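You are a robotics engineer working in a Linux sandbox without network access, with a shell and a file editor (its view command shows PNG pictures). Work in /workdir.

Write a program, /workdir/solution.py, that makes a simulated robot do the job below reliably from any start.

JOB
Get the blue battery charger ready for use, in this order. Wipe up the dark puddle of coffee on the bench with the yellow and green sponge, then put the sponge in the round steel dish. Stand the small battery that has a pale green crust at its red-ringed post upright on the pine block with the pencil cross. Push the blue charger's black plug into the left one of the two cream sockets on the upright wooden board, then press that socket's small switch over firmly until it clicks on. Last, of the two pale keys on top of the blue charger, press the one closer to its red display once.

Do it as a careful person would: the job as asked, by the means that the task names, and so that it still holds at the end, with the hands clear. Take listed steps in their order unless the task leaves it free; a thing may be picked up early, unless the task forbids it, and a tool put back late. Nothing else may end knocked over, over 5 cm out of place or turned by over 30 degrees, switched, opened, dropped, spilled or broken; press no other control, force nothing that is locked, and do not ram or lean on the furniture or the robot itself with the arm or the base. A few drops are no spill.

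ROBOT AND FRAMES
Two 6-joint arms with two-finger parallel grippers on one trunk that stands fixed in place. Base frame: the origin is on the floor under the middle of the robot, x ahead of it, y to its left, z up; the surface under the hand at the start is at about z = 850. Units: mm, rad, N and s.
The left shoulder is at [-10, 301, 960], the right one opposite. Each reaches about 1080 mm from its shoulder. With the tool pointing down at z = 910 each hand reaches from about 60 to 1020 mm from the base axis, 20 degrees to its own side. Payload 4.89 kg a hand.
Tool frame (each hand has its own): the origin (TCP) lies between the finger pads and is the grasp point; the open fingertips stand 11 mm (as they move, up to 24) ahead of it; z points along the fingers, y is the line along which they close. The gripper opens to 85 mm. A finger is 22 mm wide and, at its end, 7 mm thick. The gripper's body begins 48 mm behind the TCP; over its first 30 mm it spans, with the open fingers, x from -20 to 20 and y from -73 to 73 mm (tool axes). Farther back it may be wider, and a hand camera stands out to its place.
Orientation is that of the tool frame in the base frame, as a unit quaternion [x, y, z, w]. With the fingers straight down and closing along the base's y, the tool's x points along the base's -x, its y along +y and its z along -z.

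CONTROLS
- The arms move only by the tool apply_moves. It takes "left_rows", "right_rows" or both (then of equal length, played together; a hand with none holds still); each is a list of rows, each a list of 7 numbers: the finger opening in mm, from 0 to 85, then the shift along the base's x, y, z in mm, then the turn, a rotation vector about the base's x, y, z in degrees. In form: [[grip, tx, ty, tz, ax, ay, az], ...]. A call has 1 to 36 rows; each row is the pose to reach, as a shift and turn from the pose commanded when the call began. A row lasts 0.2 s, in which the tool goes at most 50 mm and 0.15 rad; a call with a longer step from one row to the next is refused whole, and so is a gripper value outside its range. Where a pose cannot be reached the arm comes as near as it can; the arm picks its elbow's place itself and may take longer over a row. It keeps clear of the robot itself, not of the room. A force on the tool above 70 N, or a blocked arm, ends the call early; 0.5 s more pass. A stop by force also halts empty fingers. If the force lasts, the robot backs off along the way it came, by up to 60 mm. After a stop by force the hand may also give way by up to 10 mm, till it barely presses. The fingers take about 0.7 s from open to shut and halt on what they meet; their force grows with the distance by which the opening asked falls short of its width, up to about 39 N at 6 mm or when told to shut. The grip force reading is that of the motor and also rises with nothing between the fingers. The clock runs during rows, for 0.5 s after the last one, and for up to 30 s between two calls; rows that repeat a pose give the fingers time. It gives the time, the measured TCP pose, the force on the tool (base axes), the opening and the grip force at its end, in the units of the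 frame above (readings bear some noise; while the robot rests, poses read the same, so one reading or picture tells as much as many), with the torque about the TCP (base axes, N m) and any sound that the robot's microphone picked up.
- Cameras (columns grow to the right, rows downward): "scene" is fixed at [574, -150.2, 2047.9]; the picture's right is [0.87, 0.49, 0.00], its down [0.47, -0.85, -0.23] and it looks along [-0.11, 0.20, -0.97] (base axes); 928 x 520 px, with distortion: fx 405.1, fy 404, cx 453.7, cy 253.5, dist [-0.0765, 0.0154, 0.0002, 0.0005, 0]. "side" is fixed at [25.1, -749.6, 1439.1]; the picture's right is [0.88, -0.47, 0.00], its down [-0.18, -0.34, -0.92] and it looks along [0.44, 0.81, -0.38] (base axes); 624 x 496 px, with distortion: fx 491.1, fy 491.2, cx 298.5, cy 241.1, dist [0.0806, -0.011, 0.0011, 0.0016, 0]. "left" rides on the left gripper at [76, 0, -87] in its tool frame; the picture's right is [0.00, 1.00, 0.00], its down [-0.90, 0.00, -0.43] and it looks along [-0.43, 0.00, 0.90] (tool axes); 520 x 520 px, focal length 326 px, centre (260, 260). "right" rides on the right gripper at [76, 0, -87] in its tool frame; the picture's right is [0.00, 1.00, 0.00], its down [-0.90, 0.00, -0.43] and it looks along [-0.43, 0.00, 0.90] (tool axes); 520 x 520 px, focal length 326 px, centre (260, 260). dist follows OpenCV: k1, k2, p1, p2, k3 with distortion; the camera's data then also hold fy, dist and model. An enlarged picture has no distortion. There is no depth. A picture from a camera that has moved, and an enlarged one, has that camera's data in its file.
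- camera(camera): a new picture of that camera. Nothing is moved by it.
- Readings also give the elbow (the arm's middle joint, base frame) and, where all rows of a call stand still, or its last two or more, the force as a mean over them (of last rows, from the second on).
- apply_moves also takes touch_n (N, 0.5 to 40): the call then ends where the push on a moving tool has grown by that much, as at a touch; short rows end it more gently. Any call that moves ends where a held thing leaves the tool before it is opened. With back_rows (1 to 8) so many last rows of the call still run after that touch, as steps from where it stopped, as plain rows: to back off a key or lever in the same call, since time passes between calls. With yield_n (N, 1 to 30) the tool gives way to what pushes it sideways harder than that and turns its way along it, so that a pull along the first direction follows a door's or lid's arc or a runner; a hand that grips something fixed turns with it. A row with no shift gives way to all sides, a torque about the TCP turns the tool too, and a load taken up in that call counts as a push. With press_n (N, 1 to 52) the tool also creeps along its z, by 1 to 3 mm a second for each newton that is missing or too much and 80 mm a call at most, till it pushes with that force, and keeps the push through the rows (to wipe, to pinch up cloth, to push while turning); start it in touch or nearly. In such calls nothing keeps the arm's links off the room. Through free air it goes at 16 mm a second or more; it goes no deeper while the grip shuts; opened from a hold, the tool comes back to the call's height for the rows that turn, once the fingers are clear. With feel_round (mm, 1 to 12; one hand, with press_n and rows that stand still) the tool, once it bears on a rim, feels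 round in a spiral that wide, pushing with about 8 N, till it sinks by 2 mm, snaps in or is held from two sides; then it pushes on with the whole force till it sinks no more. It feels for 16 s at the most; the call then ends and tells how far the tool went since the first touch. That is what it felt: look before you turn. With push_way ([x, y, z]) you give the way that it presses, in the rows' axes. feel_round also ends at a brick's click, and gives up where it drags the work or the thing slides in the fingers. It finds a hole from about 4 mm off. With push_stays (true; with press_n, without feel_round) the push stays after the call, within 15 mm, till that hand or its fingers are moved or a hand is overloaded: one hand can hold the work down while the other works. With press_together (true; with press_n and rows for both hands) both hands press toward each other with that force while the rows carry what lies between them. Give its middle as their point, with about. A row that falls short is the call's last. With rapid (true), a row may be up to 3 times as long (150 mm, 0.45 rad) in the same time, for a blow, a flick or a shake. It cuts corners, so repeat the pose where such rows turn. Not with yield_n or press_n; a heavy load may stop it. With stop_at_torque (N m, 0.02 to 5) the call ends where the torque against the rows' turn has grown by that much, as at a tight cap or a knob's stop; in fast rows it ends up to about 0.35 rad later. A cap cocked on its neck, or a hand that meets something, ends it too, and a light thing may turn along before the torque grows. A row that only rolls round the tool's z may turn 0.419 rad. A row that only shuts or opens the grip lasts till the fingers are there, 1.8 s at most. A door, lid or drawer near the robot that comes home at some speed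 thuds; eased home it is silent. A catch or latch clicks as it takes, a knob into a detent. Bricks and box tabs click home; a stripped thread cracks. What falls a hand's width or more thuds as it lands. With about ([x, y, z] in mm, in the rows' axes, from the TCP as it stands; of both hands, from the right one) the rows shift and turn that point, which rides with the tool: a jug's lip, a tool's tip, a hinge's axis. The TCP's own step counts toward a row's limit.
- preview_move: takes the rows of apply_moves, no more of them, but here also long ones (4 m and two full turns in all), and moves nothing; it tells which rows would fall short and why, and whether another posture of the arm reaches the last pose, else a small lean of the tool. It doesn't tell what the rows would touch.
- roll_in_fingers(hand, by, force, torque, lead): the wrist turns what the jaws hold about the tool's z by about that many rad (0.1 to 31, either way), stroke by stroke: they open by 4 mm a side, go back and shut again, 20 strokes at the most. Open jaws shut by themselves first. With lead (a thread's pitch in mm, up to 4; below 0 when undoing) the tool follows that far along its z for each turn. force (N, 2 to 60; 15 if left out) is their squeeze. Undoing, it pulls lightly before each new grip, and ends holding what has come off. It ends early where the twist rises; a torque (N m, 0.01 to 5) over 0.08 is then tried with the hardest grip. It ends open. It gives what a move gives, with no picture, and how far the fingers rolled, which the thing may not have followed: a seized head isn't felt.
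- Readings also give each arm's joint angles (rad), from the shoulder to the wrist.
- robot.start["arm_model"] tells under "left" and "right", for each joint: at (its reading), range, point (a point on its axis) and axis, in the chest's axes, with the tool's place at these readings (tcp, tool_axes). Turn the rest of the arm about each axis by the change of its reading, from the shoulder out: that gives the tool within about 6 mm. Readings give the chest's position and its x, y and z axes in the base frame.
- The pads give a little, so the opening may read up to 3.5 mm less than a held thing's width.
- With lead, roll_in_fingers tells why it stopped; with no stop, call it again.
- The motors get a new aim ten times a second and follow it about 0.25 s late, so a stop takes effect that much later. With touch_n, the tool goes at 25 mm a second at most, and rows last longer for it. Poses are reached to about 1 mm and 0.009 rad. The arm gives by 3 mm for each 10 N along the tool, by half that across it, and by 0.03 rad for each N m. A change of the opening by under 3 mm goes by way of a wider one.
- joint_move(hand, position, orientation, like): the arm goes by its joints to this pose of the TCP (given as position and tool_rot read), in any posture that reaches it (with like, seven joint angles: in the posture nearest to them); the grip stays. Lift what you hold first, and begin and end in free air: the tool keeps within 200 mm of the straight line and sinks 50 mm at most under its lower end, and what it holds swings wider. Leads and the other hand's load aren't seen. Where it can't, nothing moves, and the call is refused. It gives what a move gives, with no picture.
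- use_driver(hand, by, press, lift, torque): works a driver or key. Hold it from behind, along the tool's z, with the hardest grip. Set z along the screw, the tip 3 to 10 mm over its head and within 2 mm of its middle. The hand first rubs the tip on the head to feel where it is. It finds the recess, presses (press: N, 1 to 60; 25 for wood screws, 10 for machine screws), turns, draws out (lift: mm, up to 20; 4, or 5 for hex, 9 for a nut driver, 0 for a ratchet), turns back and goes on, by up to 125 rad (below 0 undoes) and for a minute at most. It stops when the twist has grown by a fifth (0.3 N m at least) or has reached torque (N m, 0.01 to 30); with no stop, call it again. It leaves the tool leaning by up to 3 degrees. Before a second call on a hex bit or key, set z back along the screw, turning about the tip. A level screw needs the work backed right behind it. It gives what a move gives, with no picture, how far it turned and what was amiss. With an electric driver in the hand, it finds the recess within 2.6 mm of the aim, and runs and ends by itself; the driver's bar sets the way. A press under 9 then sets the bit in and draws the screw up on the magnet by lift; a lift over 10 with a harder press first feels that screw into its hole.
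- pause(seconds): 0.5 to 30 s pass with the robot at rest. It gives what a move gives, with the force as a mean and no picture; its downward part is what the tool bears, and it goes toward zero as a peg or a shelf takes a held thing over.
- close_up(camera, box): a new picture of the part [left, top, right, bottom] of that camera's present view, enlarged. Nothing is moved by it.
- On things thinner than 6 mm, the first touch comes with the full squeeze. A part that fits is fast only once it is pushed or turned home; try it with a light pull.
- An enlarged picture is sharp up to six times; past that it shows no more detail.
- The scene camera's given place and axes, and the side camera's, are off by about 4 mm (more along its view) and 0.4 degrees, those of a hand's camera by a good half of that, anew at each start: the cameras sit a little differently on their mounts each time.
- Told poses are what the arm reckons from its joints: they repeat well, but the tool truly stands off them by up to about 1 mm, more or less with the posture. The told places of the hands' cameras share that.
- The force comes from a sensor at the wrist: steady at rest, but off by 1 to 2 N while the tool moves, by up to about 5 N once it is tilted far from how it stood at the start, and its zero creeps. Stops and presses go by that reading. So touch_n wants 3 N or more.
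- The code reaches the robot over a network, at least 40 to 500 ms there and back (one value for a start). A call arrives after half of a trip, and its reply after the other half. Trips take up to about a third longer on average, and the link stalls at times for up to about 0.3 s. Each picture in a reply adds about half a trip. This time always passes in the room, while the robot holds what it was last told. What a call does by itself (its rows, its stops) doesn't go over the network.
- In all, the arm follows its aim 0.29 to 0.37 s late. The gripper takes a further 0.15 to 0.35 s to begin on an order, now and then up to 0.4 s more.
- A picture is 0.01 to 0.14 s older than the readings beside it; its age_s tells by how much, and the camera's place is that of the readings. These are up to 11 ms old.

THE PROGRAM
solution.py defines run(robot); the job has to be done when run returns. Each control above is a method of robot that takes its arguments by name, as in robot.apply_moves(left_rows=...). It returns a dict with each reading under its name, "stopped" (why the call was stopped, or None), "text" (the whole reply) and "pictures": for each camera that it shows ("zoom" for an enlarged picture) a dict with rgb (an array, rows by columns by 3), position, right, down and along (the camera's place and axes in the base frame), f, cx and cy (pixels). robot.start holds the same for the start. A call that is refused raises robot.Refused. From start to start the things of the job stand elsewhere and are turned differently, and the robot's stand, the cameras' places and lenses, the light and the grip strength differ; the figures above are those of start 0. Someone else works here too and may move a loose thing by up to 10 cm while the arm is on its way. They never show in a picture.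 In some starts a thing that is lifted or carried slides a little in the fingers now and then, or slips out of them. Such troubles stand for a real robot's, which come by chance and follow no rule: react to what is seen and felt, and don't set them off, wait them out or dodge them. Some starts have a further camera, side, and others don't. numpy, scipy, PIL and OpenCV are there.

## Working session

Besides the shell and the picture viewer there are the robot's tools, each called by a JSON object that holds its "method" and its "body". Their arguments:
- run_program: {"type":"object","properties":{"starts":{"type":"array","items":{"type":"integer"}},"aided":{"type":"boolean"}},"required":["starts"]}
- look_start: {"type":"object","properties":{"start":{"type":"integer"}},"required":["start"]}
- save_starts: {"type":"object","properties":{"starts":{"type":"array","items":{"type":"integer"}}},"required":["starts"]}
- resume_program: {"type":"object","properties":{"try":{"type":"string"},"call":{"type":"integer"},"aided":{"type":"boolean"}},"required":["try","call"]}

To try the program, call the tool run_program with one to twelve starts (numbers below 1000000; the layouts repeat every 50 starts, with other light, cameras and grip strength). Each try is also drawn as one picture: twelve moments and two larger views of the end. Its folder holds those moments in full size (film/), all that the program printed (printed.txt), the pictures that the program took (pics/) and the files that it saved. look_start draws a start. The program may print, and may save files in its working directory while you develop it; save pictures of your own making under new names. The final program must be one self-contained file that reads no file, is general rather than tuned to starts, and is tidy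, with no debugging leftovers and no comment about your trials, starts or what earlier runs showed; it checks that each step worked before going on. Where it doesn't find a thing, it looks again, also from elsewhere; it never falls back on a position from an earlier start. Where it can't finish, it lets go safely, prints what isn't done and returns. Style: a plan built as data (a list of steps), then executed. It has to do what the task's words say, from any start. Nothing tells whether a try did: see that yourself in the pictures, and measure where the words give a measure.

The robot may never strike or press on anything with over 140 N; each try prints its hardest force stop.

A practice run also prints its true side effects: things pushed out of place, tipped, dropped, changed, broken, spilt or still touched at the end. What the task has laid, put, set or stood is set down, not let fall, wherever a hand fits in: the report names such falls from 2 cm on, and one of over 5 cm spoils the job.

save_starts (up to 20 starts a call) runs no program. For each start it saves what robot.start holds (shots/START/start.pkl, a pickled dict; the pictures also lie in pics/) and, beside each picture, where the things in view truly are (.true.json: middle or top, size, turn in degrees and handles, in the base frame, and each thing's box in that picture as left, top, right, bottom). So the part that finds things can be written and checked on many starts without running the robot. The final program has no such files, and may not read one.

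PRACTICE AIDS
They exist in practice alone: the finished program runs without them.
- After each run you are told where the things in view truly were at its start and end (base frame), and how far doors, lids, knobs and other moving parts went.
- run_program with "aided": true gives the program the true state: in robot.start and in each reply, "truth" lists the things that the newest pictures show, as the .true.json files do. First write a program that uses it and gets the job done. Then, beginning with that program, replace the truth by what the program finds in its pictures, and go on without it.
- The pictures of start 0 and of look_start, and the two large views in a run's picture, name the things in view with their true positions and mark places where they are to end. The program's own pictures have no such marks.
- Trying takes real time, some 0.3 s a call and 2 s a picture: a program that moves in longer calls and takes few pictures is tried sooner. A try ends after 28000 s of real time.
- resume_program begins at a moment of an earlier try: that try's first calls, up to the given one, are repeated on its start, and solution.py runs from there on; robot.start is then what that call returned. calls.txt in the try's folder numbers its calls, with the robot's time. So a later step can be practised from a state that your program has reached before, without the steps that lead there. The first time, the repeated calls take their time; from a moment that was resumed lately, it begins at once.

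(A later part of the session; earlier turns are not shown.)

```bash
cd /workdir; cat src/d_plug* src/e_fixed* src/f_room*
```

```text
# ---------------------------------------------------------------- the plug's shape and pose
# Plug frame: origin in the middle of its face, z along the pins, x toward the sleeve of the lead.

PLUG_MIDDLE = vec(0, 0, -12.7)
PIN_LENGTH = 16.7
PINS = ((9.1, 0.0, 0.0), (-3.9, 6.8, 30.0), (-3.9, -6.8, -30.0))     # x, y, turn


def plug_parts(profile=((0, 17.3), (1.5, 18.1), (6, 18.25), (11, 18.2), (19.5, 16.8), (22, 15.6), (23.3, 13.5), (25.2, 7.0)),
               sleeve=((16, 6.85), (32, 5.1))):
    """The plug as convex parts: body, sleeve and three pins."""
    body = np.vstack([np.c_[ring(radius), np.full(48, -depth)] for depth, radius in profile])
    cone = np.vstack([np.c_[np.full(24, x), ring(radius, 24)] for x, radius in sleeve]) + PLUG_MIDDLE
    blade = corners((-3.15, -0.78, 0), (3.15, 0.78, PIN_LENGTH))
    return [body, cone] + [Pose((x, y, 0), turn("z", angle))(blade) for x, y, angle in PINS]


PLUG_PARTS = plug_parts()
LEAD_START = np.vstack([np.c_[np.full(12, x), ring(radius, 12)] for x, radius in ((30, 4.0), (44, 5.0))]) + PLUG_MIDDLE


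def finger_parts(tool, opening):
    """Both fingers as convex parts in the base frame."""
    reach = tip_reach(opening)
    return [tool(corners((-11.5, side * (opening / 2 - 0.3), -60), (11.5, side * (opening / 2 + 14), reach + 0.5)))
            for side in (-1, 1)]


def inside_hull(pixels, hull, margin):
    edge = np.roll(hull, -1, 0) - hull
    outward = np.stack([edge[:, 1], -edge[:, 0]], 1) / np.maximum(np.linalg.norm(edge, axis=1), 1e-6)[:, None]
    return (pixels @ outward.T - (hull * outward).sum(1)).max(1) < margin


def plug_outline(view, plug, blockers, with_pins):
    """Points of the plug's visible outline (plug frame), their outward normals in the picture, and their part."""
    scale = view.scale(plug.p)
    hulls, orders = [], []
    for solid in [plug(part) for part in PLUG_PARTS + [LEAD_START]] + blockers:
        pixels = view.project(solid)
        orders.append(cv2.convexHull(pixels.astype(np.float32), returnPoints=False)[:, 0])
        hulls.append(pixels[orders[-1]])
    points, normals, labels = [], [], []
    for index in range(len(PLUG_PARTS) if with_pins else 2):
        hull, solid = hulls[index], PLUG_PARTS[index][orders[index]]
        edge = np.roll(hull, -1, 0) - hull
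        length = np.maximum(np.linalg.norm(edge, axis=1), 1e-6)
        begin = np.r_[0, np.cumsum(length)]
        along = np.arange(0.3 * scale, begin[-1], scale * (1.4 if index == 0 else 1.0))
        k = np.searchsorted(begin, along, side="right") - 1
        share = ((along - begin[k]) / length[k])[:, None]
        pixels = hull[k] + share * edge[k]
        keep = sample(view.clear, pixels, cv2.INTER_NEAREST) > 0
        for other, cover in enumerate(hulls):
            if other != index:
                keep &= ~inside_hull(pixels, cover, 0.5 * scale)
        points.append((solid[k] + share * (np.roll(solid, -1, 0)[k] - solid[k]))[keep])
        normals.append((np.stack([edge[k, 1], -edge[k, 0]], 1) / length[k, None])[keep])
        labels.append(np.full(keep.sum(), index))
    return np.vstack(points), np.vstack(normals), np.concatenate(labels)


class PlugFit:
    """Fits the plug's outline to several views; each view may be off by a little (its slack, mm)."""

    def __init__(self, views, blockers=(), slack=None):
        self.views, self.blockers = views, list(blockers)
        self.tones = [log_tones(view) for view in views]
        self.slack = slack or [1.5] * len(views)

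    def measure(self, index, plug, offset, reach, with_pins):
        view = self.views[index]
        seen = plug.shifted(offset @ view.axes[:2])
        points, normals, labels = plug_outline(view, seen, self.blockers, with_pins)
        scale = view.scale(plug.p)
        if len(points) == 0:
            return np.zeros((0, 3)), np.zeros((0, 3)), np.zeros(0), np.zeros(0), labels
        gaps, clarity = edge_offsets(self.tones[index], view.project(seen(points)), normals, max(reach * scale, 3.0),
                                     (labels < 2).astype(float))
        rays = seen(points) - view.at
        depth = rays @ view.axes[2]
        across = normals @ view.axes[:2]
        across = across - view.axes[2] * ((across * rays).sum(1) / depth)[:, None]
        return points @ plug.R.T, across, gaps * depth / view.f[0], np.clip((clarity - 0.03) / 0.12, 0, 1), labels

    def refine(self, plug, reaches, offsets=None):
        count = len(self.views)
        offsets = np.zeros((count, 2)) if offsets is None else offsets.copy()
        for reach in reaches:
            rows, gaps, weights = [], [], []
            for index, view in enumerate(self.views):
                arms, across, gap, weight, labels = self.measure(index, plug, offsets[index], reach, reach < 1.3)
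                row = np.zeros((len(gap), 6 + 2 * count))
                row[:, :6] = np.c_[across, np.cross(arms, across)]
                row[:, 6 + 2 * index:8 + 2 * index] = across @ view.axes[:2].T
                rows.append(row), gaps.append(gap), weights.append(weight * np.where(labels < 2, 1, 0.6))
            rows, gaps, weights = np.vstack(rows), np.concatenate(gaps), np.concatenate(weights)
            noise = max(0.2 * reach, 0.12)
            stiffness = np.r_[[1 / 8.0 ** 2] * 3, [1 / 0.15 ** 2] * 3, np.repeat(self.slack, 2) ** -2.0]
            pull = np.r_[np.zeros(6), -offsets.ravel()] * stiffness
            step = np.zeros(rows.shape[1])
            for width in (3.0, 1.5, 1.0, 1.0):
                w = 0.25 * weights / (1 + ((gaps - rows @ step) / (width * noise)) ** 2) / noise ** 2
                step = np.linalg.solve((rows.T * w) @ rows + np.diag(stiffness), (rows.T * w) @ gaps + pull)
            plug, offsets = plug.nudged(step), offsets + step[6:].reshape(count, 2)
        return plug, offsets

    def match(self, plug, offsets):
        """The share of the outline that lies on edges: of the body, the sleeve and the pins."""
        hits, labels = [], []
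        for index in range(len(self.views)):
            _, _, gaps, weights, label = self.measure(index, plug, offsets[index], 1.2, True)
            hits.append(weights * np.exp(-0.5 * (gaps / 0.3) ** 2)), labels.append(np.minimum(label, 2))
        hits, labels = np.concatenate(hits), np.concatenate(labels)
        return np.array([(hits[labels == part].sum() + prior) / ((labels == part).sum() + 10)
                         for part, prior in enumerate((0, 3, 4))])

    def best(self, guesses, keep=4):
        """The best fitting pose from any of the guesses, and how well it matches (0 to 1)."""
        def rated(found):
            return [(float(self.match(*f) @ [0.65, 0.2, 0.15]), k, f) for k, f in enumerate(found)]
        rough = sorted(rated([self.refine(guess, (4.0, 3.0, 2.0, 1.5)) for guess in guesses]), reverse=True)
        fine = rated([self.refine(f[0], (1.5, 1.5, 1.2, 1.0, 0.8, 0.8), f[1]) for _, _, f in rough[:keep]])
        score, _, (plug, self.offsets) = max(fine)
        return plug, score


def black_depth(view, point):
    """For each pixel, how deep (mm) it lies within something black."""
    scale = view.scale(point)
    rgb = cv2.GaussianBlur(view.rgb.astype(np.float32), (0, 0), 0.3 * scale)
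    mask = cv2.morphologyEx(blackness(rgb, wood_colour(rgb)).astype(np.uint8), cv2.MORPH_CLOSE, disc(0.8 * scale))
    mask = fill_glints(mask > 0, 250 * scale ** 2) & (view.clear > 0)
    return cv2.distanceTransform(np.pad(mask, 1).astype(np.uint8), cv2.DIST_L2, 5)[1:-1, 1:-1] / scale


def plug_guesses(views, near):
    """Poses to begin the fit from: the body's middle and the sleeve's way as seen, in any roll."""
    depths = [black_depth(view, near) for view in views]
    span = np.arange(-30, 31, 1.5)
    grid = near + np.stack(np.meshgrid(span, span, span), -1).reshape(-1, 3)
    middle = grid[sum(sample(depth, view.project(grid)) for view, depth in zip(views, depths)).argmax()]
    ways = np.array([turn("z", a) @ turn("y", e)[:, 0] for a in range(0, 360, 4) for e in range(-60, 46, 7)])
    reach = ways[:, None] * np.arange(21, 38, 2)[:, None]
    votes = 0
    for view, depth in zip(views, depths):
        sticks_out = np.linalg.norm(np.cross(reach, unit(middle - view.at)), axis=-1) > 21.5
        votes = votes + (sticks_out * (np.minimum(sample(depth, view.project(middle + reach)), 4.0) - 1.0)).sum(1)
    way = ways[votes.argmax()]
    side = unit(np.cross(-UP, way))
    upright = np.stack([way, side, np.cross(way, side)], 1)
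    return [Pose(middle, upright @ turn("x", roll)) @ Pose(-PLUG_MIDDLE) for roll in range(-180, 180, 20)]


# ---------------------------------------------------------------- the sockets and the charger
# Socket frame: the frame of a plug that sits fully home in it.

FACING = np.array([[0.0, 0.0, 1.0], [0.0, 1.0, 0.0], [-1.0, 0.0, 0.0]])
SOCKET_HEIGHT, SOCKET_PITCH = BENCH + 135.5, 100.0
LEVER_PIVOT, LEVER_LENGTH = vec(-47.5, 0, 6), 24.0
KEY_HEIGHT = BENCH + 92


def creaminess(view):
    rgb = cv2.GaussianBlur(view.rgb.astype(np.float32), (0, 0), 1.0)
    red, green, blue = np.moveaxis(rgb / wood_colour(rgb) + 0.02, -1, 0)
    return (ramp(green / red, 1.15, 1.3) * ramp(blue / red, 1.5, 1.8) * ramp(green, 1.1, 1.5)).astype(np.float32)


def find_sockets(view, area):
    """The left one of two cream sockets that stand side by side."""
    middle, half = area[0], np.broadcast_to(area[1], 2)
    x, y = np.meshgrid(*(middle[k] + np.arange(-half[k], half[k], 5.0) for k in (0, 1)))
    places = np.stack([x.ravel(), y.ravel(), np.full(x.size, SOCKET_HEIGHT)], 1)
    places = places[view.sees(places) & view.sees(places - [0, SOCKET_PITCH, 0])]
    if len(places) == 0:
        return None
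    on = np.r_[np.c_[ring(22, 8), np.zeros(8)], [(-56, -18, 8), (-56, 18, 8), (-68, -29, 26), (-68, 29, 26)]]
    off = np.array([(down, across, 36) for down in (-60, -30, 0, 30) for across in (-50, 50)]
                   + [(down, across, 36) for down in (-86, 100) for across in (-20, 0, 20)], float)
    cream, scores = creaminess(view), []
    for shift in (0, -SOCKET_PITCH):
        inside, outside = (sample(cream, view.project(places[:, None] + (points + [0, shift, 0]) @ FACING.T)).mean(1)
                           for points in (on, off))
        scores.append(inside - outside)
    score = np.minimum(*scores) + 0.2 * np.maximum(*scores)
    if score.max() < 0.65:
        return None
    return float(score.max()), Pose(places[score > score.max() - 0.03].mean(0), FACING)


def find_slots(view, socket):
    """Where the middle of a socket's three slots shows, on the plane of its supposed face; or None."""
    chart = Chart(view, socket, 44, 0.25)
    tone = np.log(chart.rgb.mean(2) + 25)
    dark = np.minimum(cv2.morphologyEx(tone, cv2.MORPH_BLACKHAT, disc(2.2 / chart.mm)), 0.45)
    pale = cv2.blur(((chart.tint[..., 2] > 1.5 * chart.tint[..., 0]) & chart.seen).astype(np.float32), (101, 101)) > 0.8
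    x, y = kernel_grid(chart, 16)
    marks = []
    for px, py, angle in PINS:
        c, s = turn("z", angle)[:2, 0]
        along, across = np.abs(c * (x - px) + s * (y - py)), np.abs(c * (y - py) - s * (x - px))
        slot = ramp(along, 3.7, 3.1) * ramp(across, 1.3, 0.6)
        halo = ramp(along, 6.0, 5.5) * ramp(across, 3.5, 3.0) * np.maximum(along > 4.2, across > 1.8)
        marks.append(cv2.filter2D(dark, -1, (slot / slot.sum() - halo / halo.sum()).astype(np.float32)))
    scores = (np.min(marks, 0) + np.mean(marks, 0)) * pale
    if scores.max() < 0.08:
        return None
    peak = np.array(np.unravel_index(scores.argmax(), scores.shape))
    top = np.argwhere(scores > 0.9 * scores.max())
    return chart.place(top[np.abs(top - peak).max(1) < 8].mean(0)[::-1])


def crossing(views, points):
    """The point nearest to the lines from each camera through its point, and the largest miss."""
    across = [np.eye(3) - np.outer(ray, ray) for ray in (unit(point - view.at) for view, point in zip(views, points))]
    where = np.linalg.solve(sum(across), sum(a @ view.at for a, view in zip(across, views)))
    return where, max(np.linalg.norm(a @ (where - view.at)) for a, view in zip(across, views))


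def find_charger(view, area):
    """The red display beside the blue half of the charger's top; x of the pose points away from the blue."""
    chart = chart_at(view, KEY_HEIGHT, area)
    red, green, blue = np.moveaxis(chart.rgb + 4, -1, 0)
    bluish = (blue > 1.3 * red) & (blue > 1.2 * green) & (blue > 45) & chart.seen
    best = None
    for blob in blobs(chart, fill_glints((red > 2.3 * green) & (red > 2.2 * blue) & (red > 70), 500 / chart.mm ** 2), 13, (350, 1500)):
        middle = chart.points[blob].mean(0)
        near = bluish & (np.linalg.norm(chart.points - middle, axis=-1) < 130)
        score = min(1.0, near.sum() * chart.mm ** 2 / 4000)
        if score > 0.3 and (best is None or score > best[0]):
            best = (score, flat_pose(middle, heading(middle - chart.points[near].mean(0))))
    return best


def find_keys(view, display):
    """The middles of the two pale keys, the one nearer to the display first; or None."""
    chart = Chart(view, Pose([*display[:2], KEY_HEIGHT]), 125, 0.6)
    tone = cv2.morphologyEx(chart.rgb[..., 1], cv2.MORPH_OPEN, disc(3.5 / chart.mm))
    panel = np.median(tone[np.linalg.norm(chart.points - display, axis=-1) < 45])
    keys = []
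    for blob in blobs(chart, (tone > 2.4 * panel) & (chart.tint[..., 1] > 1.1 * chart.tint[..., 0]), 5.5, (70, 330)):
        away = ndimage.distance_transform_edt(~blob) * chart.mm
        if (tone[(away > 2.5) & (away < 7)] < 0.6 * np.median(tone[blob])).mean() > 0.85:
            keys.append(chart.points[blob].mean(0))
    pairs = [(a, b) for a in keys for b in keys if 20 < np.linalg.norm(a - b) < 34
             and 35 < np.linalg.norm(a - display) < np.linalg.norm(b - display) - 12]
    return pairs[0] if len(pairs) == 1 else None


# ---------------------------------------------------------------- keeping clear

REST = {"left": Pose([360, 440, 1260], DOWN), "right": Pose([340, -420, 1260], DOWN)}
CLUTTER = 40.0          # height kept free above the bench for all but the fingers
HAND_BALLS = np.array([(0, y, -64, 21) for y in (-52, -26, 0, 26, 52)] + [(0, y, -88, 36) for y in (-10, 10)]
                      + [(0, 0, z, 40) for z in (-120, -150, -180, -210)] + [(0, 0, -242, 50), (0, 0, -275, 48)]
                      + [(-40, 0, -103, 26), (55, 0, -108, 16), (83, 0, -100, 23)], float)


def finger_balls(opening):
    """The fingers as balls (x, y, z, radius) in the tool frame."""
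    tip, half = tip_reach(opening), opening / 2
    return np.array([ball for side in (-1, 1) for ball in
                     [(x, side * (half + 4 + lean), tip - back, 5 + lean) for x in (-6, 6)
                      for back, lean in ((5, 0), (15, 1), (26, 2), (37, 3))]
                     + [(0, side * (0.7 * half + 26), tip - 55, 15)]], float)


def placed(pose, balls):
    return np.c_[pose(balls[:, :3]), balls[:, 3]]


def box_balls(frame, size, radius):
    """Balls that fill a box hanging below its top face."""
    spans = [np.linspace(radius, extent - radius, max(1, math.ceil(extent / radius / 1.5))) for extent in size]
    points = np.stack(np.meshgrid(*spans), -1).reshape(-1, 3) - size * [0.5, 0.5, 1]
    return np.c_[frame(points), np.full(len(points), radius)]


def link_balls(solution):
    chain = [solution[name] for name in ("hub", "bend", "forearm_end", "elbow")]
    return np.array([(*(a + t * (b - a)), 50) for a, b, count in zip(chain, chain[1:], (2, 2, 7))
                     for t in np.arange(1, count + 1) / count])


def ball_gap(a, b):
    return float((np.linalg.norm(a[:, None, :3] - b[None, :, :3], axis=2) - a[:, None, 3] - b[None, :, 3]).min())


def box_gaps(balls, frame, low, high):
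    local = frame.inv()(balls[:, :3])
    outside = np.maximum(np.array(low) - local, local - np.array(high))
    return np.linalg.norm(np.maximum(outside, 0), axis=1) + np.minimum(outside.max(1), 0) - balls[:, 3]


def top_box(size):
    return -size * [0.5, 0.5, 1], size * [0.5, 0.5, 0]


# Boxes (low corner, high corner) that each thing fills, in its own frame.
SOLIDS = {
    "sponge": [top_box(SPONGE_SIZE)],
    "block": [top_box(BLOCK_SIZE)],
    "battery": [top_box(BATTERY_SIZE), ((-70, -16, 0), (70, 16, 17))],
    "dish": [((-a, -b, -DISH_HEIGHT), (a, b, 0)) for a, b in ((74, 30), (57, 57), (30, 74))],
    "plug": [((-20, -20, -27), (33, 20, 17))],
    "charger": [((-125, -125, -92), (95, 125, -2))],
    "sockets": [((-92, -170, 34), (140, 70, 70)),           # the board
                ((-30, -130, 0), (30, 30, 36)),             # the round bosses
                ((-76, -138, 6), (-28, 38, 36)),            # the switch boxes
                ((-52, -112, -18), (-43, 14, 6)),           # the levers
                ((20, -340, -180), (140, -150, 60)),        # what stands to the right of them
                ((35, 70, 20), (140, 400, 300)),            # the leads to the left of them
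                ((-600, -900, 300), (140, 1400, 600))],     # the back wall
}


class Room:
    """What is known of the things on the bench, and ways past them."""

    def __init__(self, rig):
        self.rig = rig
        self.known, self.stand = {}, {}
        self.load = {hand: None for hand in HANDS}       # (name, balls in the tool frame)

    def body(self, hand, pose, opening=None):
        """The fingers, and the rest of hand and arm, as balls; None where the arm cannot take the pose."""
        solution = self.rig.arms[hand].reaches(pose)
        if solution is None:
            return None
        fingers = placed(pose, finger_balls(self.rig.opening(hand) if opening is None else opening))
        return fingers, np.vstack([placed(pose, HAND_BALLS), link_balls(solution)])

    def arm_balls(self, hand):
        """The whole arm as it stands."""
        if self.stand.get(hand, (None,))[0] is not self.rig.now:
            pose = self.rig.pose(hand)
            solution = self.rig.arms[hand].solve(pose)
            parts = [placed(pose, finger_balls(self.rig.opening(hand))), placed(pose, HAND_BALLS)]
            self.stand[hand] = (self.rig.now, np.vstack(parts + ([link_balls(solution)] if solution else [])))
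        return self.stand[hand][1]

    def things_gap(self, balls, ignore=()):
        held = [load[0] for load in self.load.values() if load]
        return min([999.0] + [box_gaps(balls, self.known[name], *box).min() for name in self.known
                              if name not in ignore and name not in held for box in SOLIDS.get(name, ())])

    def gap(self, hand, pose, ignore=(), opening=None):
        """How far (mm) the arm in that pose stays from everything; very negative if it cannot get there."""
        body = self.body(hand, pose, opening)
        if body is None:
            return -999.0
        fingers, rest = body
        balls = np.vstack([fingers, rest] + ([placed(pose, self.load[hand][1])] if self.load[hand] else []))
        gaps = [self.things_gap(balls, ignore), (balls[:, 2] - balls[:, 3]).min() - BENCH + 6,
                (rest[:, 2] - rest[:, 3]).min() - BENCH - CLUTTER + 10]
        if "arm" not in ignore:
            gaps.append(ball_gap(np.vstack([fingers, rest]), self.arm_balls(OTHER[hand])) - 5)
        return float(min(gaps))

    def way_gap(self, hand, poses, ignore=(), opening=None):
        """The least gap along straight moves through the poses."""
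        least, arm = 999.0, self.rig.arms[hand]
        for a, b in zip(poses, poses[1:]):
            at = arm.between(a, b)
            swept = sum(at(t / 4).angle_to(at((t + 1) / 4)) for t in range(4))
            count, before = 2 + int(np.linalg.norm(b.p - a.p) / 20 + swept / 7), None
            for t in np.linspace(0, 1, count):
                solution = arm.solve(at(t))
                if solution is None or (before is not None and np.abs(solution["joints"] - before).max() > 45):
                    return -999.0
                before, least = solution["joints"], min(least, self.gap(hand, at(t), ignore, opening))
        return least

    def way(self, hand, here, target, ignore=(), margin=14.0):
        """Poses through which the hand gets from here to the target untouched, or None."""
        ends = min(self.gap(hand, here, ignore), self.gap(hand, target, ignore))
        if self.gap(hand, target, ignore) < -3:
            return None
        need, top = min(margin, ends - 1.5), max(here.p[2], target.p[2])
        ways = [[]]
        for height in (top, top + 50, top + 120, top + 200):
            a, b = (Pose([*pose.p[:2], height], pose.R) for pose in (here, target))
            ways += [[a, b], [a, Pose(a.p, b.R), b], [a, Pose(b.p, a.R), b]]
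        for home in (REST[hand], Pose([400, REST[hand].p[1] / 2, 1180], DOWN)):
            ways += [[home], [here.shifted(80 * UP), home, target.shifted(80 * UP)],
                     [here.backed(80), home, target.backed(80)]]
        for via in ways:
            if self.way_gap(hand, [here, *via, target], ignore) >= need:
                poses = [here, *via, target]
                return [b for a, b in zip(poses, poses[1:])
                        if b is target or np.linalg.norm(b.p - a.p) > 1 or a.angle_to(b) > 1]
        return None

    def travel(self, hand, target, ignore=(), margin=14.0, **pace):
        way = self.way(hand, self.rig.pose(hand), target, ignore, margin)
        if way is None:
            raise Trouble(f"the {hand} hand has no clear way")
        self.rig.move(hand, *way, **pace)

    def travel_to_any(self, hand, targets, least=12.0, **pace):
        """Goes to the first of the poses that is free and can be got to; returns it."""
        for target in targets:
            if self.gap(hand, target) >= least:
                way = self.way(hand, self.rig.pose(hand), target)
                if way is not None:
                    self.rig.move(hand, *way, **pace)
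                    return target
        raise Trouble(f"the {hand} hand has no room")

    def in_sight(self, pose, point, ignore=()):
        """Whether a hand in that pose has a free line from its camera to the point."""
        line = point + np.linspace(0.08, 1, 24)[:, None] * (pose(CAMERA_AT) - point)
        return self.things_gap(np.c_[line, np.full(24, 22.0)], ignore) > 0
```

```bash
cd /workdir; cat src/g_job* src/h_steps*
```

```text
# ---------------------------------------------------------------- looking and handling

FINDERS = {"sockets": find_sockets, "charger": find_charger, "puddle": find_puddle, "sponge": find_sponge,
           "dish": find_dish, "block": find_block, "battery": find_battery}
BACK_AREA = (vec(720, 0, BENCH), (240, 620))
LOOKOUTS = (("left", (380, 330, 1300)), ("right", (380, -170, 1300)), ("right", (380, -330, 1280)),
            ("left", (420, 120, 1220)), ("left", (400, 520, 1220)), ("right", (480, -120, 1200)),
            ("right", (300, -60, 1200)), ("left", (600, 300, 1250)))


def pointing_down(point, yaw=0.0):
    return Pose(point, turn("z", yaw) @ DOWN)


def hovering(point, height, yaw=0.0):
    """Poses for a look down at a point, the best first."""
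    return [pointing_down([point[0] - back, point[1], point[2] + height + higher], yaw + swing)
            for higher in (0, 50, 110) for back in (0, 50) for swing in (0, 40, -40)]


def apart(a, b):
    """Level distance (mm) and turn (degrees) between two poses of a box."""
    return np.linalg.norm((a.p - b.p)[:2]), abs(wrap(heading(a.R[:, 0]) - heading(b.R[:, 0]), 180))


class Bench:
    """Finding, taking and putting down things."""

    def __init__(self, robot):
        self.rig = Rig(robot)
        self.room = Room(self.rig)
        self.known, self.load = self.room.known, self.room.load
        self.held = {}              # hand: (name, the thing's pose in the tool frame, opening when taken)
        self.taken_from, self.no_plug_at = {}, []
        self.wet = None             # points of the puddle as first seen

    def blind_spots(self, view, camera, with_load=True):
        for hand in HANDS:
            if hand != camera:
                view.hide_balls(self.room.arm_balls(hand))
            if with_load and hand in self.held:
                name, inside, _ = self.held[hand]
                for low, high in SOLIDS[name]:
                    view.hide((self.rig.pose(hand) @ inside)(corners(np.array(low) - 5, np.array(high) + 5)))
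        return view

    def look(self, camera):
        return self.blind_spots(picture(self.rig, camera), camera)

    def calibrate(self, hand, picture_data):
        """Measures how a hand's camera sits; tells whether that worked."""
        error, share = mount_error(picture_data, self.rig.opening(hand))
        if share > 0.6:
            self.rig.camera_error[hand] = error
        return share > 0.6

    def area_of(self, name):
        if name == "plug":
            return self.known["sockets"].p + [-130, 220, 0], (260, 400)
        return BACK_AREA if name in ("sockets", "charger") else BENCH_AREA

    def likeliest_plug(self, view, area):
        """The best sighting of the plug that has not proved false; one among the leads at the back counts less."""
        front = self.known["sockets"].p[0]
        found = [(score * (1.0 if point[0] < front else 0.6), Pose(point - 9 * UP, DOWN))
                 for score, point in find_plugs(view, area)
                 if all(np.linalg.norm((point - other)[:2]) > 25 for other in self.no_plug_at)]
        return max(found, key=lambda sighting: sighting[0]) if found else None

    def detect(self, view, name, area):
        """A finder's result; the sponge may also lie in the dish or on the block, the battery stand on the block."""
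        if name == "plug":
            return self.likeliest_plug(view, area)
        found = FINDERS[name](view, area)
        for support, floor in (("dish", BENCH + DISH_FLOOR), ("block", BENCH + BLOCK_SIZE[2])):
            if support in self.known and (name, support) in (("sponge", "dish"), ("sponge", "block"), ("battery", "block")):
                under = self.known[support]
                if np.all(np.abs(under.p - area[0])[:2] < np.array(area[1]) + 50):
                    raised = FINDERS[name](view, (under.p, 150), floor)
                    if raised and box_gaps(np.array([[*raised[1].p[:2], under.p[2], 0]]), under, *SOLIDS[support][-1])[0] <= 0:
                        found = raised
        return found

    def search(self, names):
        """Looks over the bench from one place after another till the things are found."""
        scores = {}

        def note(view, trust):
            for name in names:
                if scores.get(name, 0) < 0.8:
                    found = self.detect(view, name, self.area_of(name))
                    if found and trust * found[0] > scores.get(name, 0):
                        scores[name], self.known[name] = trust * found[0], found[1]
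        if self.held:
            self.put_back()
            raise Trouble(f"the {names[0]} is no longer where it was")
        for name in names:
            self.known.pop(name, None)
        for count, (hand, point) in enumerate(LOOKOUTS):
            try:
                self.make_way(hand, pointing_down(point))
                self.room.travel(hand, pointing_down(point))
            except Trouble:
                continue
            note(self.look(hand), 1.0)
            if count == 1 and len(scores) < len(names):
                note(self.look("scene"), 0.6)
            if len(scores) == len(names) and (count >= 1 or min(scores.values()) > 0.7):
                return
        if len(scores) < len(names):
            raise Trouble("could not find the " + " or the ".join(name for name in names if name not in scores))

    def make_way(self, hand, pose):
        """Sends the other hand to its rest if it is near the pose."""
        body = self.room.body(hand, pose)
        if body is not None and ball_gap(np.vstack(body), self.room.arm_balls(OTHER[hand])) < 60:
            self.park(OTHER[hand])

    def park(self, hand):
        if np.linalg.norm(self.rig.pose(hand).p - REST[hand].p) > 10:
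            self.room.travel(hand, REST[hand])

    def locate(self, hand, name, height=210.0, reach=190.0):
        """The thing's pose from a close look; searches the bench if it has gone. Also gives that view."""
        for _ in range(4):
            if name not in self.known:
                self.search([name])
            last = self.known[name]
            ahead = (70, 0, 0) if hand in self.held else (0, 0, 0)
            self.make_way(hand, hovering(last.p + ahead, height)[0])
            self.room.travel_to_any(hand, hovering(last.p + ahead, height))
            view = self.look(hand)
            found = self.detect(view, name, (last.p, reach))
            if found is None:
                self.search([name])
                continue
            self.known[name] = found[1]
            if np.linalg.norm((found[1].p - last.p)[:2]) < 45:
                return found, view
        raise Trouble(f"could not get a good look at the {name}")

    def best_grasp(self, hand, name, depth, width, shifts):
        """The freest grasp across a box: (gap, pose, opening)."""
        top, options = self.known[name], []
        for flip in (0, 180):
            for shift in shifts:
                for pitch in (0, 14, -14, 28, -28):
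                    for opening in (OPEN, width + 11):
                        pose = top @ Pose([shift, 0, -depth], turn("y", pitch) @ turn("z", flip) @ DOWN)
                        gap = min(self.room.gap(hand, pose.backed(back), (name, "arm"), opening) for back in (0, 25, 60))
                        if gap > -50:
                            twist = abs(self.rig.arms[hand].solve(pose)["joints"][5])
                            cost = 0.1 * abs(shift) + 0.12 * abs(pitch) + 0.01 * twist + 0.1 * (OPEN - opening)
                            options.append((min(gap, 7.0) - cost, gap, pose, opening))
        return max(options, key=lambda option: option[0])[1:] if options else (-999.0, None, OPEN)

    def reach_round(self, hand, name, depth, width, shifts):
        """Brings the open fingers round a box, looking again at the last moment; False if there is no room."""
        self.locate(hand, name)
        for _ in range(4):
            planned = self.known[name]
            gap, grasp, opening = self.best_grasp(hand, name, depth, width, shifts)
            if gap < -1:
                return False
            self.make_way(hand, grasp)
            self.room.travel(hand, grasp.backed(depth + 85))
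            found = self.detect(self.look(hand), name, (planned.p, 150))
            if found is None:
                self.locate(hand, name)
                continue
            self.known[name] = found[1]
            distance, angle = apart(found[1], planned)
            if distance < 9 and angle < 9:
                _, grasp, opening = self.best_grasp(hand, name, depth, width, shifts)
                self.rig.set_grip(hand, opening)
                self.rig.move(hand, grasp.backed(depth + 36), mm=25)
                if self.rig.feel(hand, grasp, 7.0, mm=5.0) and np.linalg.norm(self.rig.pose(hand).p - grasp.p) > 7:
                    self.rig.move(hand, grasp.backed(depth + 85), mm=25)
                    raise Trouble(f"the fingers met something on their way round the {name}")
                return True
        raise Trouble(f"the {name} does not stay in its place")

    def close_on(self, hand, name, opening, widths, balls):
        """Shuts the fingers and notes the thing as held; its width must be within the widths."""
        width = self.rig.set_grip(hand, opening)
        if not widths[0] < width < widths[1] or self.rig.now[hand + "_finger_force"] < 2.5:
            self.rig.set_grip(hand, max(widths[1] + 12, 30))
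            raise Trouble(f"the {hand} hand missed the {name}")
        inside = self.rig.pose(hand).inv() @ self.known[name]
        self.held[hand], self.load[hand] = (name, inside, width), (name, placed(inside, balls))
        if OTHER[hand] not in self.held:
            self.taken_from[name] = self.known[name]

    def holds(self, hand):
        return (hand in self.held and self.rig.now[hand + "_finger_force"] > 2.0
                and self.rig.opening(hand) > self.held[hand][2] - 5)

    def check_hold(self, hand):
        if not self.holds(hand):
            raise Trouble(f"the {hand} hand lost what it held")

    def release(self, hand, opening):
        name, inside, _ = self.held.pop(hand)
        self.load[hand] = None
        if not any(other[0] == name for other in self.held.values()):
            self.known[name] = self.rig.pose(hand) @ inside
        self.rig.set_grip(hand, opening)

    def carrying(self, hand, top):
        """The tool pose that brings the held box's top to a pose, whichever way round suits the wrist."""
        inside, here = self.held[hand][1], self.rig.pose(hand)
        poses = [top @ Pose(R=turn("z", flip)) @ inside.inv() for flip in (0, 180)]
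        return max(poses, key=lambda pose: min(self.room.way_gap(hand, [here, pose], ("block", "dish", "plug")), 10)
                   - 0.03 * here.angle_to(pose))

    def rise(self, hand, mm, pace=25.0):
        self.rig.move(hand, self.rig.pose(hand).shifted(mm * UP), mm=pace)

    def recover(self):
        """After a trouble: forgets what has slipped away, and takes empty hands up out of it."""
        self.rig.call("pause", seconds=1.0)
        for hand in HANDS:
            if hand in self.held and not self.holds(hand):
                name, inside, width = self.held[hand]
                self.release(hand, min(width + 20, OPEN))
                fallen = self.known[name]
                self.known[name] = (Pose([*fallen.p[:2], BENCH + 17], DOWN) if name == "plug" else
                                    flat_pose([*fallen.p[:2], BENCH - SOLIDS[name][0][0][2]], heading(fallen.R[:, 0])))
            if hand not in self.held:
                here = self.rig.pose(hand)
                if self.room.gap(hand, here) < 25:
                    self.rig.play(hand, self.rig.steps(hand, [here.backed(70)], 15, 5))
                self.rig.set_grip(hand, OPEN)

    def put_back(self):
        """Sets down whatever is held, where it was taken from."""
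        if len(self.held) == 2:
            self.release("left", 32.0)
            self.recover()
        for hand in list(self.held):
            name, inside, width = self.held[hand]
            try:
                self.park(OTHER[hand])
                self.room.travel(hand, (self.taken_from[name] @ inside.inv()).shifted(45 * UP), margin=4.0, mm=20)
            except Trouble:
                print(f"The {name} is set down where the hand is.")
            here = self.rig.pose(hand)
            self.rig.feel(hand, Pose([*here.p[:2], BENCH + 20], here.R), 12.0 if name == "battery" else 4.0)
            self.release(hand, width + 28)
            self.rig.move(hand, self.rig.pose(hand).backed(90), mm=20)
            self.rig.set_grip(hand, OPEN)

    def let_go(self):
        self.recover()
        self.put_back()
        self.clear_hands()

    def clear_hands(self):
        for hand in HANDS:
            self.park(hand)


# ---------------------------------------------------------------- the steps of the job

SPONGE_GRIP, SPONGE_DEPTH, BATTERY_DEPTH = 44.0, 1.0, 22.0
CARRY = 49.0            # how high the underside of a carried thing rides above the bench


def rectangle_gap(points, frame, size):
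    local = np.abs(frame.inv()(points)[:, :2]) - size[:2] / 2
    return float((np.linalg.norm(np.maximum(local, 0), axis=1) + np.minimum(local.max(1), 0)).min())


class Chores(Bench):
    """The coffee, the sponge and the battery."""

    block_doubted = None

    def look_round(self):
        for hand in HANDS:
            if not self.calibrate(hand, self.rig.robot.start["pictures"][hand]):
                self.park(hand)
                self.calibrate(hand, self.rig.call("camera", camera=hand)["pictures"][hand])
        self.search(list(FINDERS))
        found = self.likeliest_plug(self.look("right"), self.area_of("plug"))
        if found:
            self.known["plug"] = found[1]

    def take_sponge(self):
        if "left" in self.held:
            return
        if not self.reach_round("left", "sponge", SPONGE_DEPTH, SPONGE_SIZE[1], (0, 12, -12, 24, -24)):
            raise Trouble("there is no room for the fingers round the sponge")
        self.close_on("left", "sponge", SPONGE_GRIP, (SPONGE_GRIP - 1, 64), box_balls(Pose(), SPONGE_SIZE, 15.0))
        self.rise("left", CARRY)
        self.check_hold("left")

    def sponge_at(self, point, yaw, above):
        return flat_pose([point[0], point[1], BENCH + SPONGE_SIZE[2] + above], yaw)

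    def plan_wipe(self, wet, leads, bits):
        """Places of the sponge's middle, from a landing spot free of leads over all the wet and back; and its yaw."""
        options = []
        for way in range(0, 360, 30):
            frame = flat_pose([0, 0, BENCH], way)
            local = frame.inv()(wet)
            (near, right), (far, left) = local[:, :2].min(0), local[:, :2].max(0)
            spare = max(0.0, left - right + 24 - SPONGE_SIZE[0])
            lanes = (left + right) / 2 + np.linspace(-spare / 2, spare / 2, 1 + math.ceil(spare / 50))
            for order in (lanes, lanes[::-1]):
                for back in (0, 20, 40, 60, 85):
                    first = near - 5 - back
                    stops = [(x, lane) for lane in order for x in (first, far - 16, near - 5)]
                    stops += [(x, lane) for lane in order[::-1] for x in (near - 5, far + 8, near - 5)][1:] + stops[:1]
                    path = frame(np.c_[stops, np.zeros(len(stops))])
                    spots = [flat_pose(point + SPONGE_SIZE[2] * UP, way + 90) for point in path]
                    room = min(min(self.room.things_gap(box_balls(spot, SPONGE_SIZE + [0, 14, 0], 15.0), ("plug",)),
                                   rectangle_gap(bits, spot, SPONGE_SIZE)) for spot in spots)
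                    free = min(rectangle_gap(leads, spot, SPONGE_SIZE) for spot in (spots[0], spots[-1]))
                    merit = 3 * min(room, 12) + 3 * min(free, 22) - 0.1 * back - 0.03 * abs(wrap(way + 90, 180))
                    options.append((merit, path, way + 90))
        return max(options, key=lambda option: option[0])[1:]

    def wipe(self, wet, leads, bits):
        path, yaw = self.plan_wipe(wet, leads, bits)
        above = self.carrying("left", self.sponge_at(path[0], yaw, CARRY))
        self.make_way("left", above)
        self.room.travel("left", above, margin=2.0, mm=30)
        self.rig.move("left", above.shifted((14 - CARRY) * UP), mm=15)
        self.rig.feel("left", above.shifted((-CARRY - 8) * UP), 4.0, mm=3.0)
        self.check_hold("left")
        begin = self.rig.pose("left")
        poses = self.rig.steps("left", [begin.shifted(point - path[0]) for point in path], 13, 5)
        for first in range(0, len(poses), 34):
            level = self.rig.pose("left").p[2] - begin.p[2]
            part = [pose.shifted(level * UP) for pose in poses[first:first + 34]]
            stopped = self.rig.play("left", part + part[-1:], press_n=6.0)
            if stopped or self.rig.pose("left").p[2] < BENCH + 24:
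                break
        self.rise("left", CARRY + 2)
        self.check_hold("left")

    def still_wet(self):
        """Looks over the wiped part of the bench: the points that are still wet, and the leads seen there."""
        middle, wet, leads = (self.wet.min(0) + self.wet.max(0)) / 2, [np.zeros((0, 3))], []
        for offset in (-48, 48):
            self.room.travel_to_any("left", hovering(middle + [62 + offset, 0, 0], 165))
            view = self.look("left")
            chart = Chart(view, Pose(middle), 170, 1.0)
            was = np.zeros(chart.seen.shape, np.uint8)
            cv2.fillConvexPoly(was, cv2.convexHull(chart.pixel(self.wet).astype(np.int32)), 1)
            black = sum(blobs(chart, blackness(chart.rgb, chart.wood), 2.5, (150, 1e6)), np.zeros_like(was))
            from_puddle, from_leads = (ndimage.distance_transform_edt(mask == 0) for mask in (was, black))
            marks = (wetness(chart) & (from_puddle < 4)) | (beads(chart) & (from_puddle < 55) & (from_leads > 15))
            for spot in blobs(chart, marks & (np.abs(chart.points[..., 0] - middle[0] - offset) < 55), 2.5, (20, 1e6)):
                if self.room.things_gap(np.array([[*chart.points[spot].mean(0)[:2], BENCH + 15, 0]])) > 18:
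                    wet.append(chart.points[spot])
            leads.append(stray_things(view, middle, 190)[0])
        return np.vstack(wet), np.vstack(leads)

    def wipe_up_coffee(self):
        if self.wet is None:
            (_, puddle, self.wet), view = self.locate("left", "puddle", height=260)
            self.strays, self.to_wipe = stray_things(view, puddle.p, 190), self.wet
        self.take_sponge()
        for drops in (30, 60, 120, 200):
            self.wipe(self.to_wipe, *self.strays)
            wet, self.strays[0] = self.still_wet()
            if len(wet) < drops:
                return
            self.to_wipe = wet
        raise Trouble("coffee is left on the bench")

    def stow_sponge(self):
        if "left" not in self.held:
            self.locate("left", "dish")
            self.take_sponge()
        for _ in range(4):
            dish = self.known["dish"]
            here = self.rig.pose("left") @ self.held["left"][1]
            above = self.carrying("left", self.sponge_at(dish.p, heading(here.R[:, 0]), CARRY + 2))
            self.room.travel("left", above, ignore=("dish",), margin=2.0, mm=30)
            rim = fit_rim(self.look("left"), dish.p)
            if rim and rim[0] > 0.6 and apart(rim[1], dish)[0] < 9:
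                break
            self.locate("left", "dish", height=170)
            if apart(self.known["dish"], dish)[0] < 6:
                self.room.travel("left", above, ignore=("dish",), margin=2.0, mm=30)
                break
        else:
            raise Trouble("the dish does not stay in its place")
        self.rig.feel("left", above.shifted((DISH_FLOOR - CARRY - 9) * UP), 3.5, mm=3.0)
        self.check_hold("left")
        self.release("left", SPONGE_SIZE[1] + 13)
        self.rise("left", 150)
        self.rig.set_grip("left", OPEN)
        view = self.look("left")
        dish = fit_rim(view, dish.p) or find_dish(view, (dish.p, 150))
        if dish:
            self.known["dish"] = dish[1]
        sponge = find_sponge(view, (self.known["dish"].p, 150), BENCH + DISH_FLOOR)
        if sponge is None or apart(sponge[1], self.known["dish"])[0] > 20:
            raise Trouble("the sponge does not lie in the dish")
        self.known["sponge"] = sponge[1]

    def take_battery(self):
        if "right" in self.held:
            return
        balls = box_balls(Pose(), BATTERY_SIZE, 16.0)
        for _ in range(3):
            if self.reach_round("right", "battery", BATTERY_DEPTH, BATTERY_SIZE[1], (0, 6, -6)):
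                self.close_on("right", "battery", 0, (58, 70), balls)
                return
            if not self.reach_round("right", "battery", BATTERY_DEPTH, BATTERY_SIZE[1], range(-60, 61, 15)):
                break
            self.close_on("right", "battery", 0, (58, 70), balls)
            here = self.rig.pose("right")
            away = max((here.shifted(45 * turn("z", way)[:, 0]) for way in range(0, 360, 20)),
                       key=lambda pose: self.room.things_gap(np.vstack([placed(pose, HAND_BALLS),
                                                                        placed(pose, self.load["right"][1])])))
            self.rig.move("right", away, mm=8)
            self.release("right", OPEN)
            self.rig.move("right", away.backed(110), mm=20)
        raise Trouble("there is no room for the hand at the battery")

    def watch(self, hand, point, azimuths, slants, distance):
        """Brings a camera to a free place from which it sees the point."""
        poses = [camera_pose(point, azimuth, slant, distance + further)
                 for further in (0, 70) for slant in slants for azimuth in azimuths]
        self.room.travel_to_any(hand, poses, least=25.0)

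    def stand_battery(self):
        if "right" not in self.held:
            self.park("left")
            self.locate("right", "block")
            self.take_battery()
            top = self.rig.pose("right") @ self.held["right"][1]
            self.rise("right", BENCH + CARRY - 3 + BATTERY_SIZE[2] - top.p[2], pace=10.0)
        self.check_hold("right")
        block, spare = self.known["block"], CARRY - 3 - BLOCK_SIZE[2]
        above = self.carrying("right", block.shifted((BATTERY_SIZE[2] + spare) * UP))
        self.make_way("right", above)
        self.room.travel("right", above, ignore=("block", "plug"), margin=4.0, mm=18, degrees=5)
        side = -90 + wrap(heading(block.R[:, 1]) + 90, 180)
        self.watch("left", block.p, [side + d for d in (0, 25, -25, 50, -50, 75, -75)], (42, 34), 340)
        seen, share = snap_box(self.look("left"), block, BLOCK_SIZE, 0, True)
        self.check_hold("right")
        settled = self.block_doubted is not None and max(apart(self.block_doubted, block)) < 5
        in_place = settled or (share > 0.8 and apart(seen, block)[0] < 8 and apart(seen, block)[1] < 5)
        if not (in_place and self.rig.feel("right", above.shifted((-spare - 9) * UP), 12.0, mm=2.0)):
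            self.block_doubted = block
            self.rig.move("right", above, mm=10)
            self.put_back()
            raise Trouble("the block is no longer where it was")
        self.rig.play("right", [self.rig.pose("right").shifted(-k * UP) for k in (1, 2, 3, 4, 4)])
        self.check_hold("right")
        self.release("right", OPEN)
        self.rig.move("right", self.rig.pose("right").backed(90), mm=20)
        self.park("left")
        (_, battery), _ = self.locate("right", "battery", height=190)
        distance, angle = apart(battery, block)
        if battery.p[2] < block.p[2] + BATTERY_SIZE[2] - 1 or distance > 16 or angle > 12:
            raise Trouble("the battery does not stand well on the block")
```

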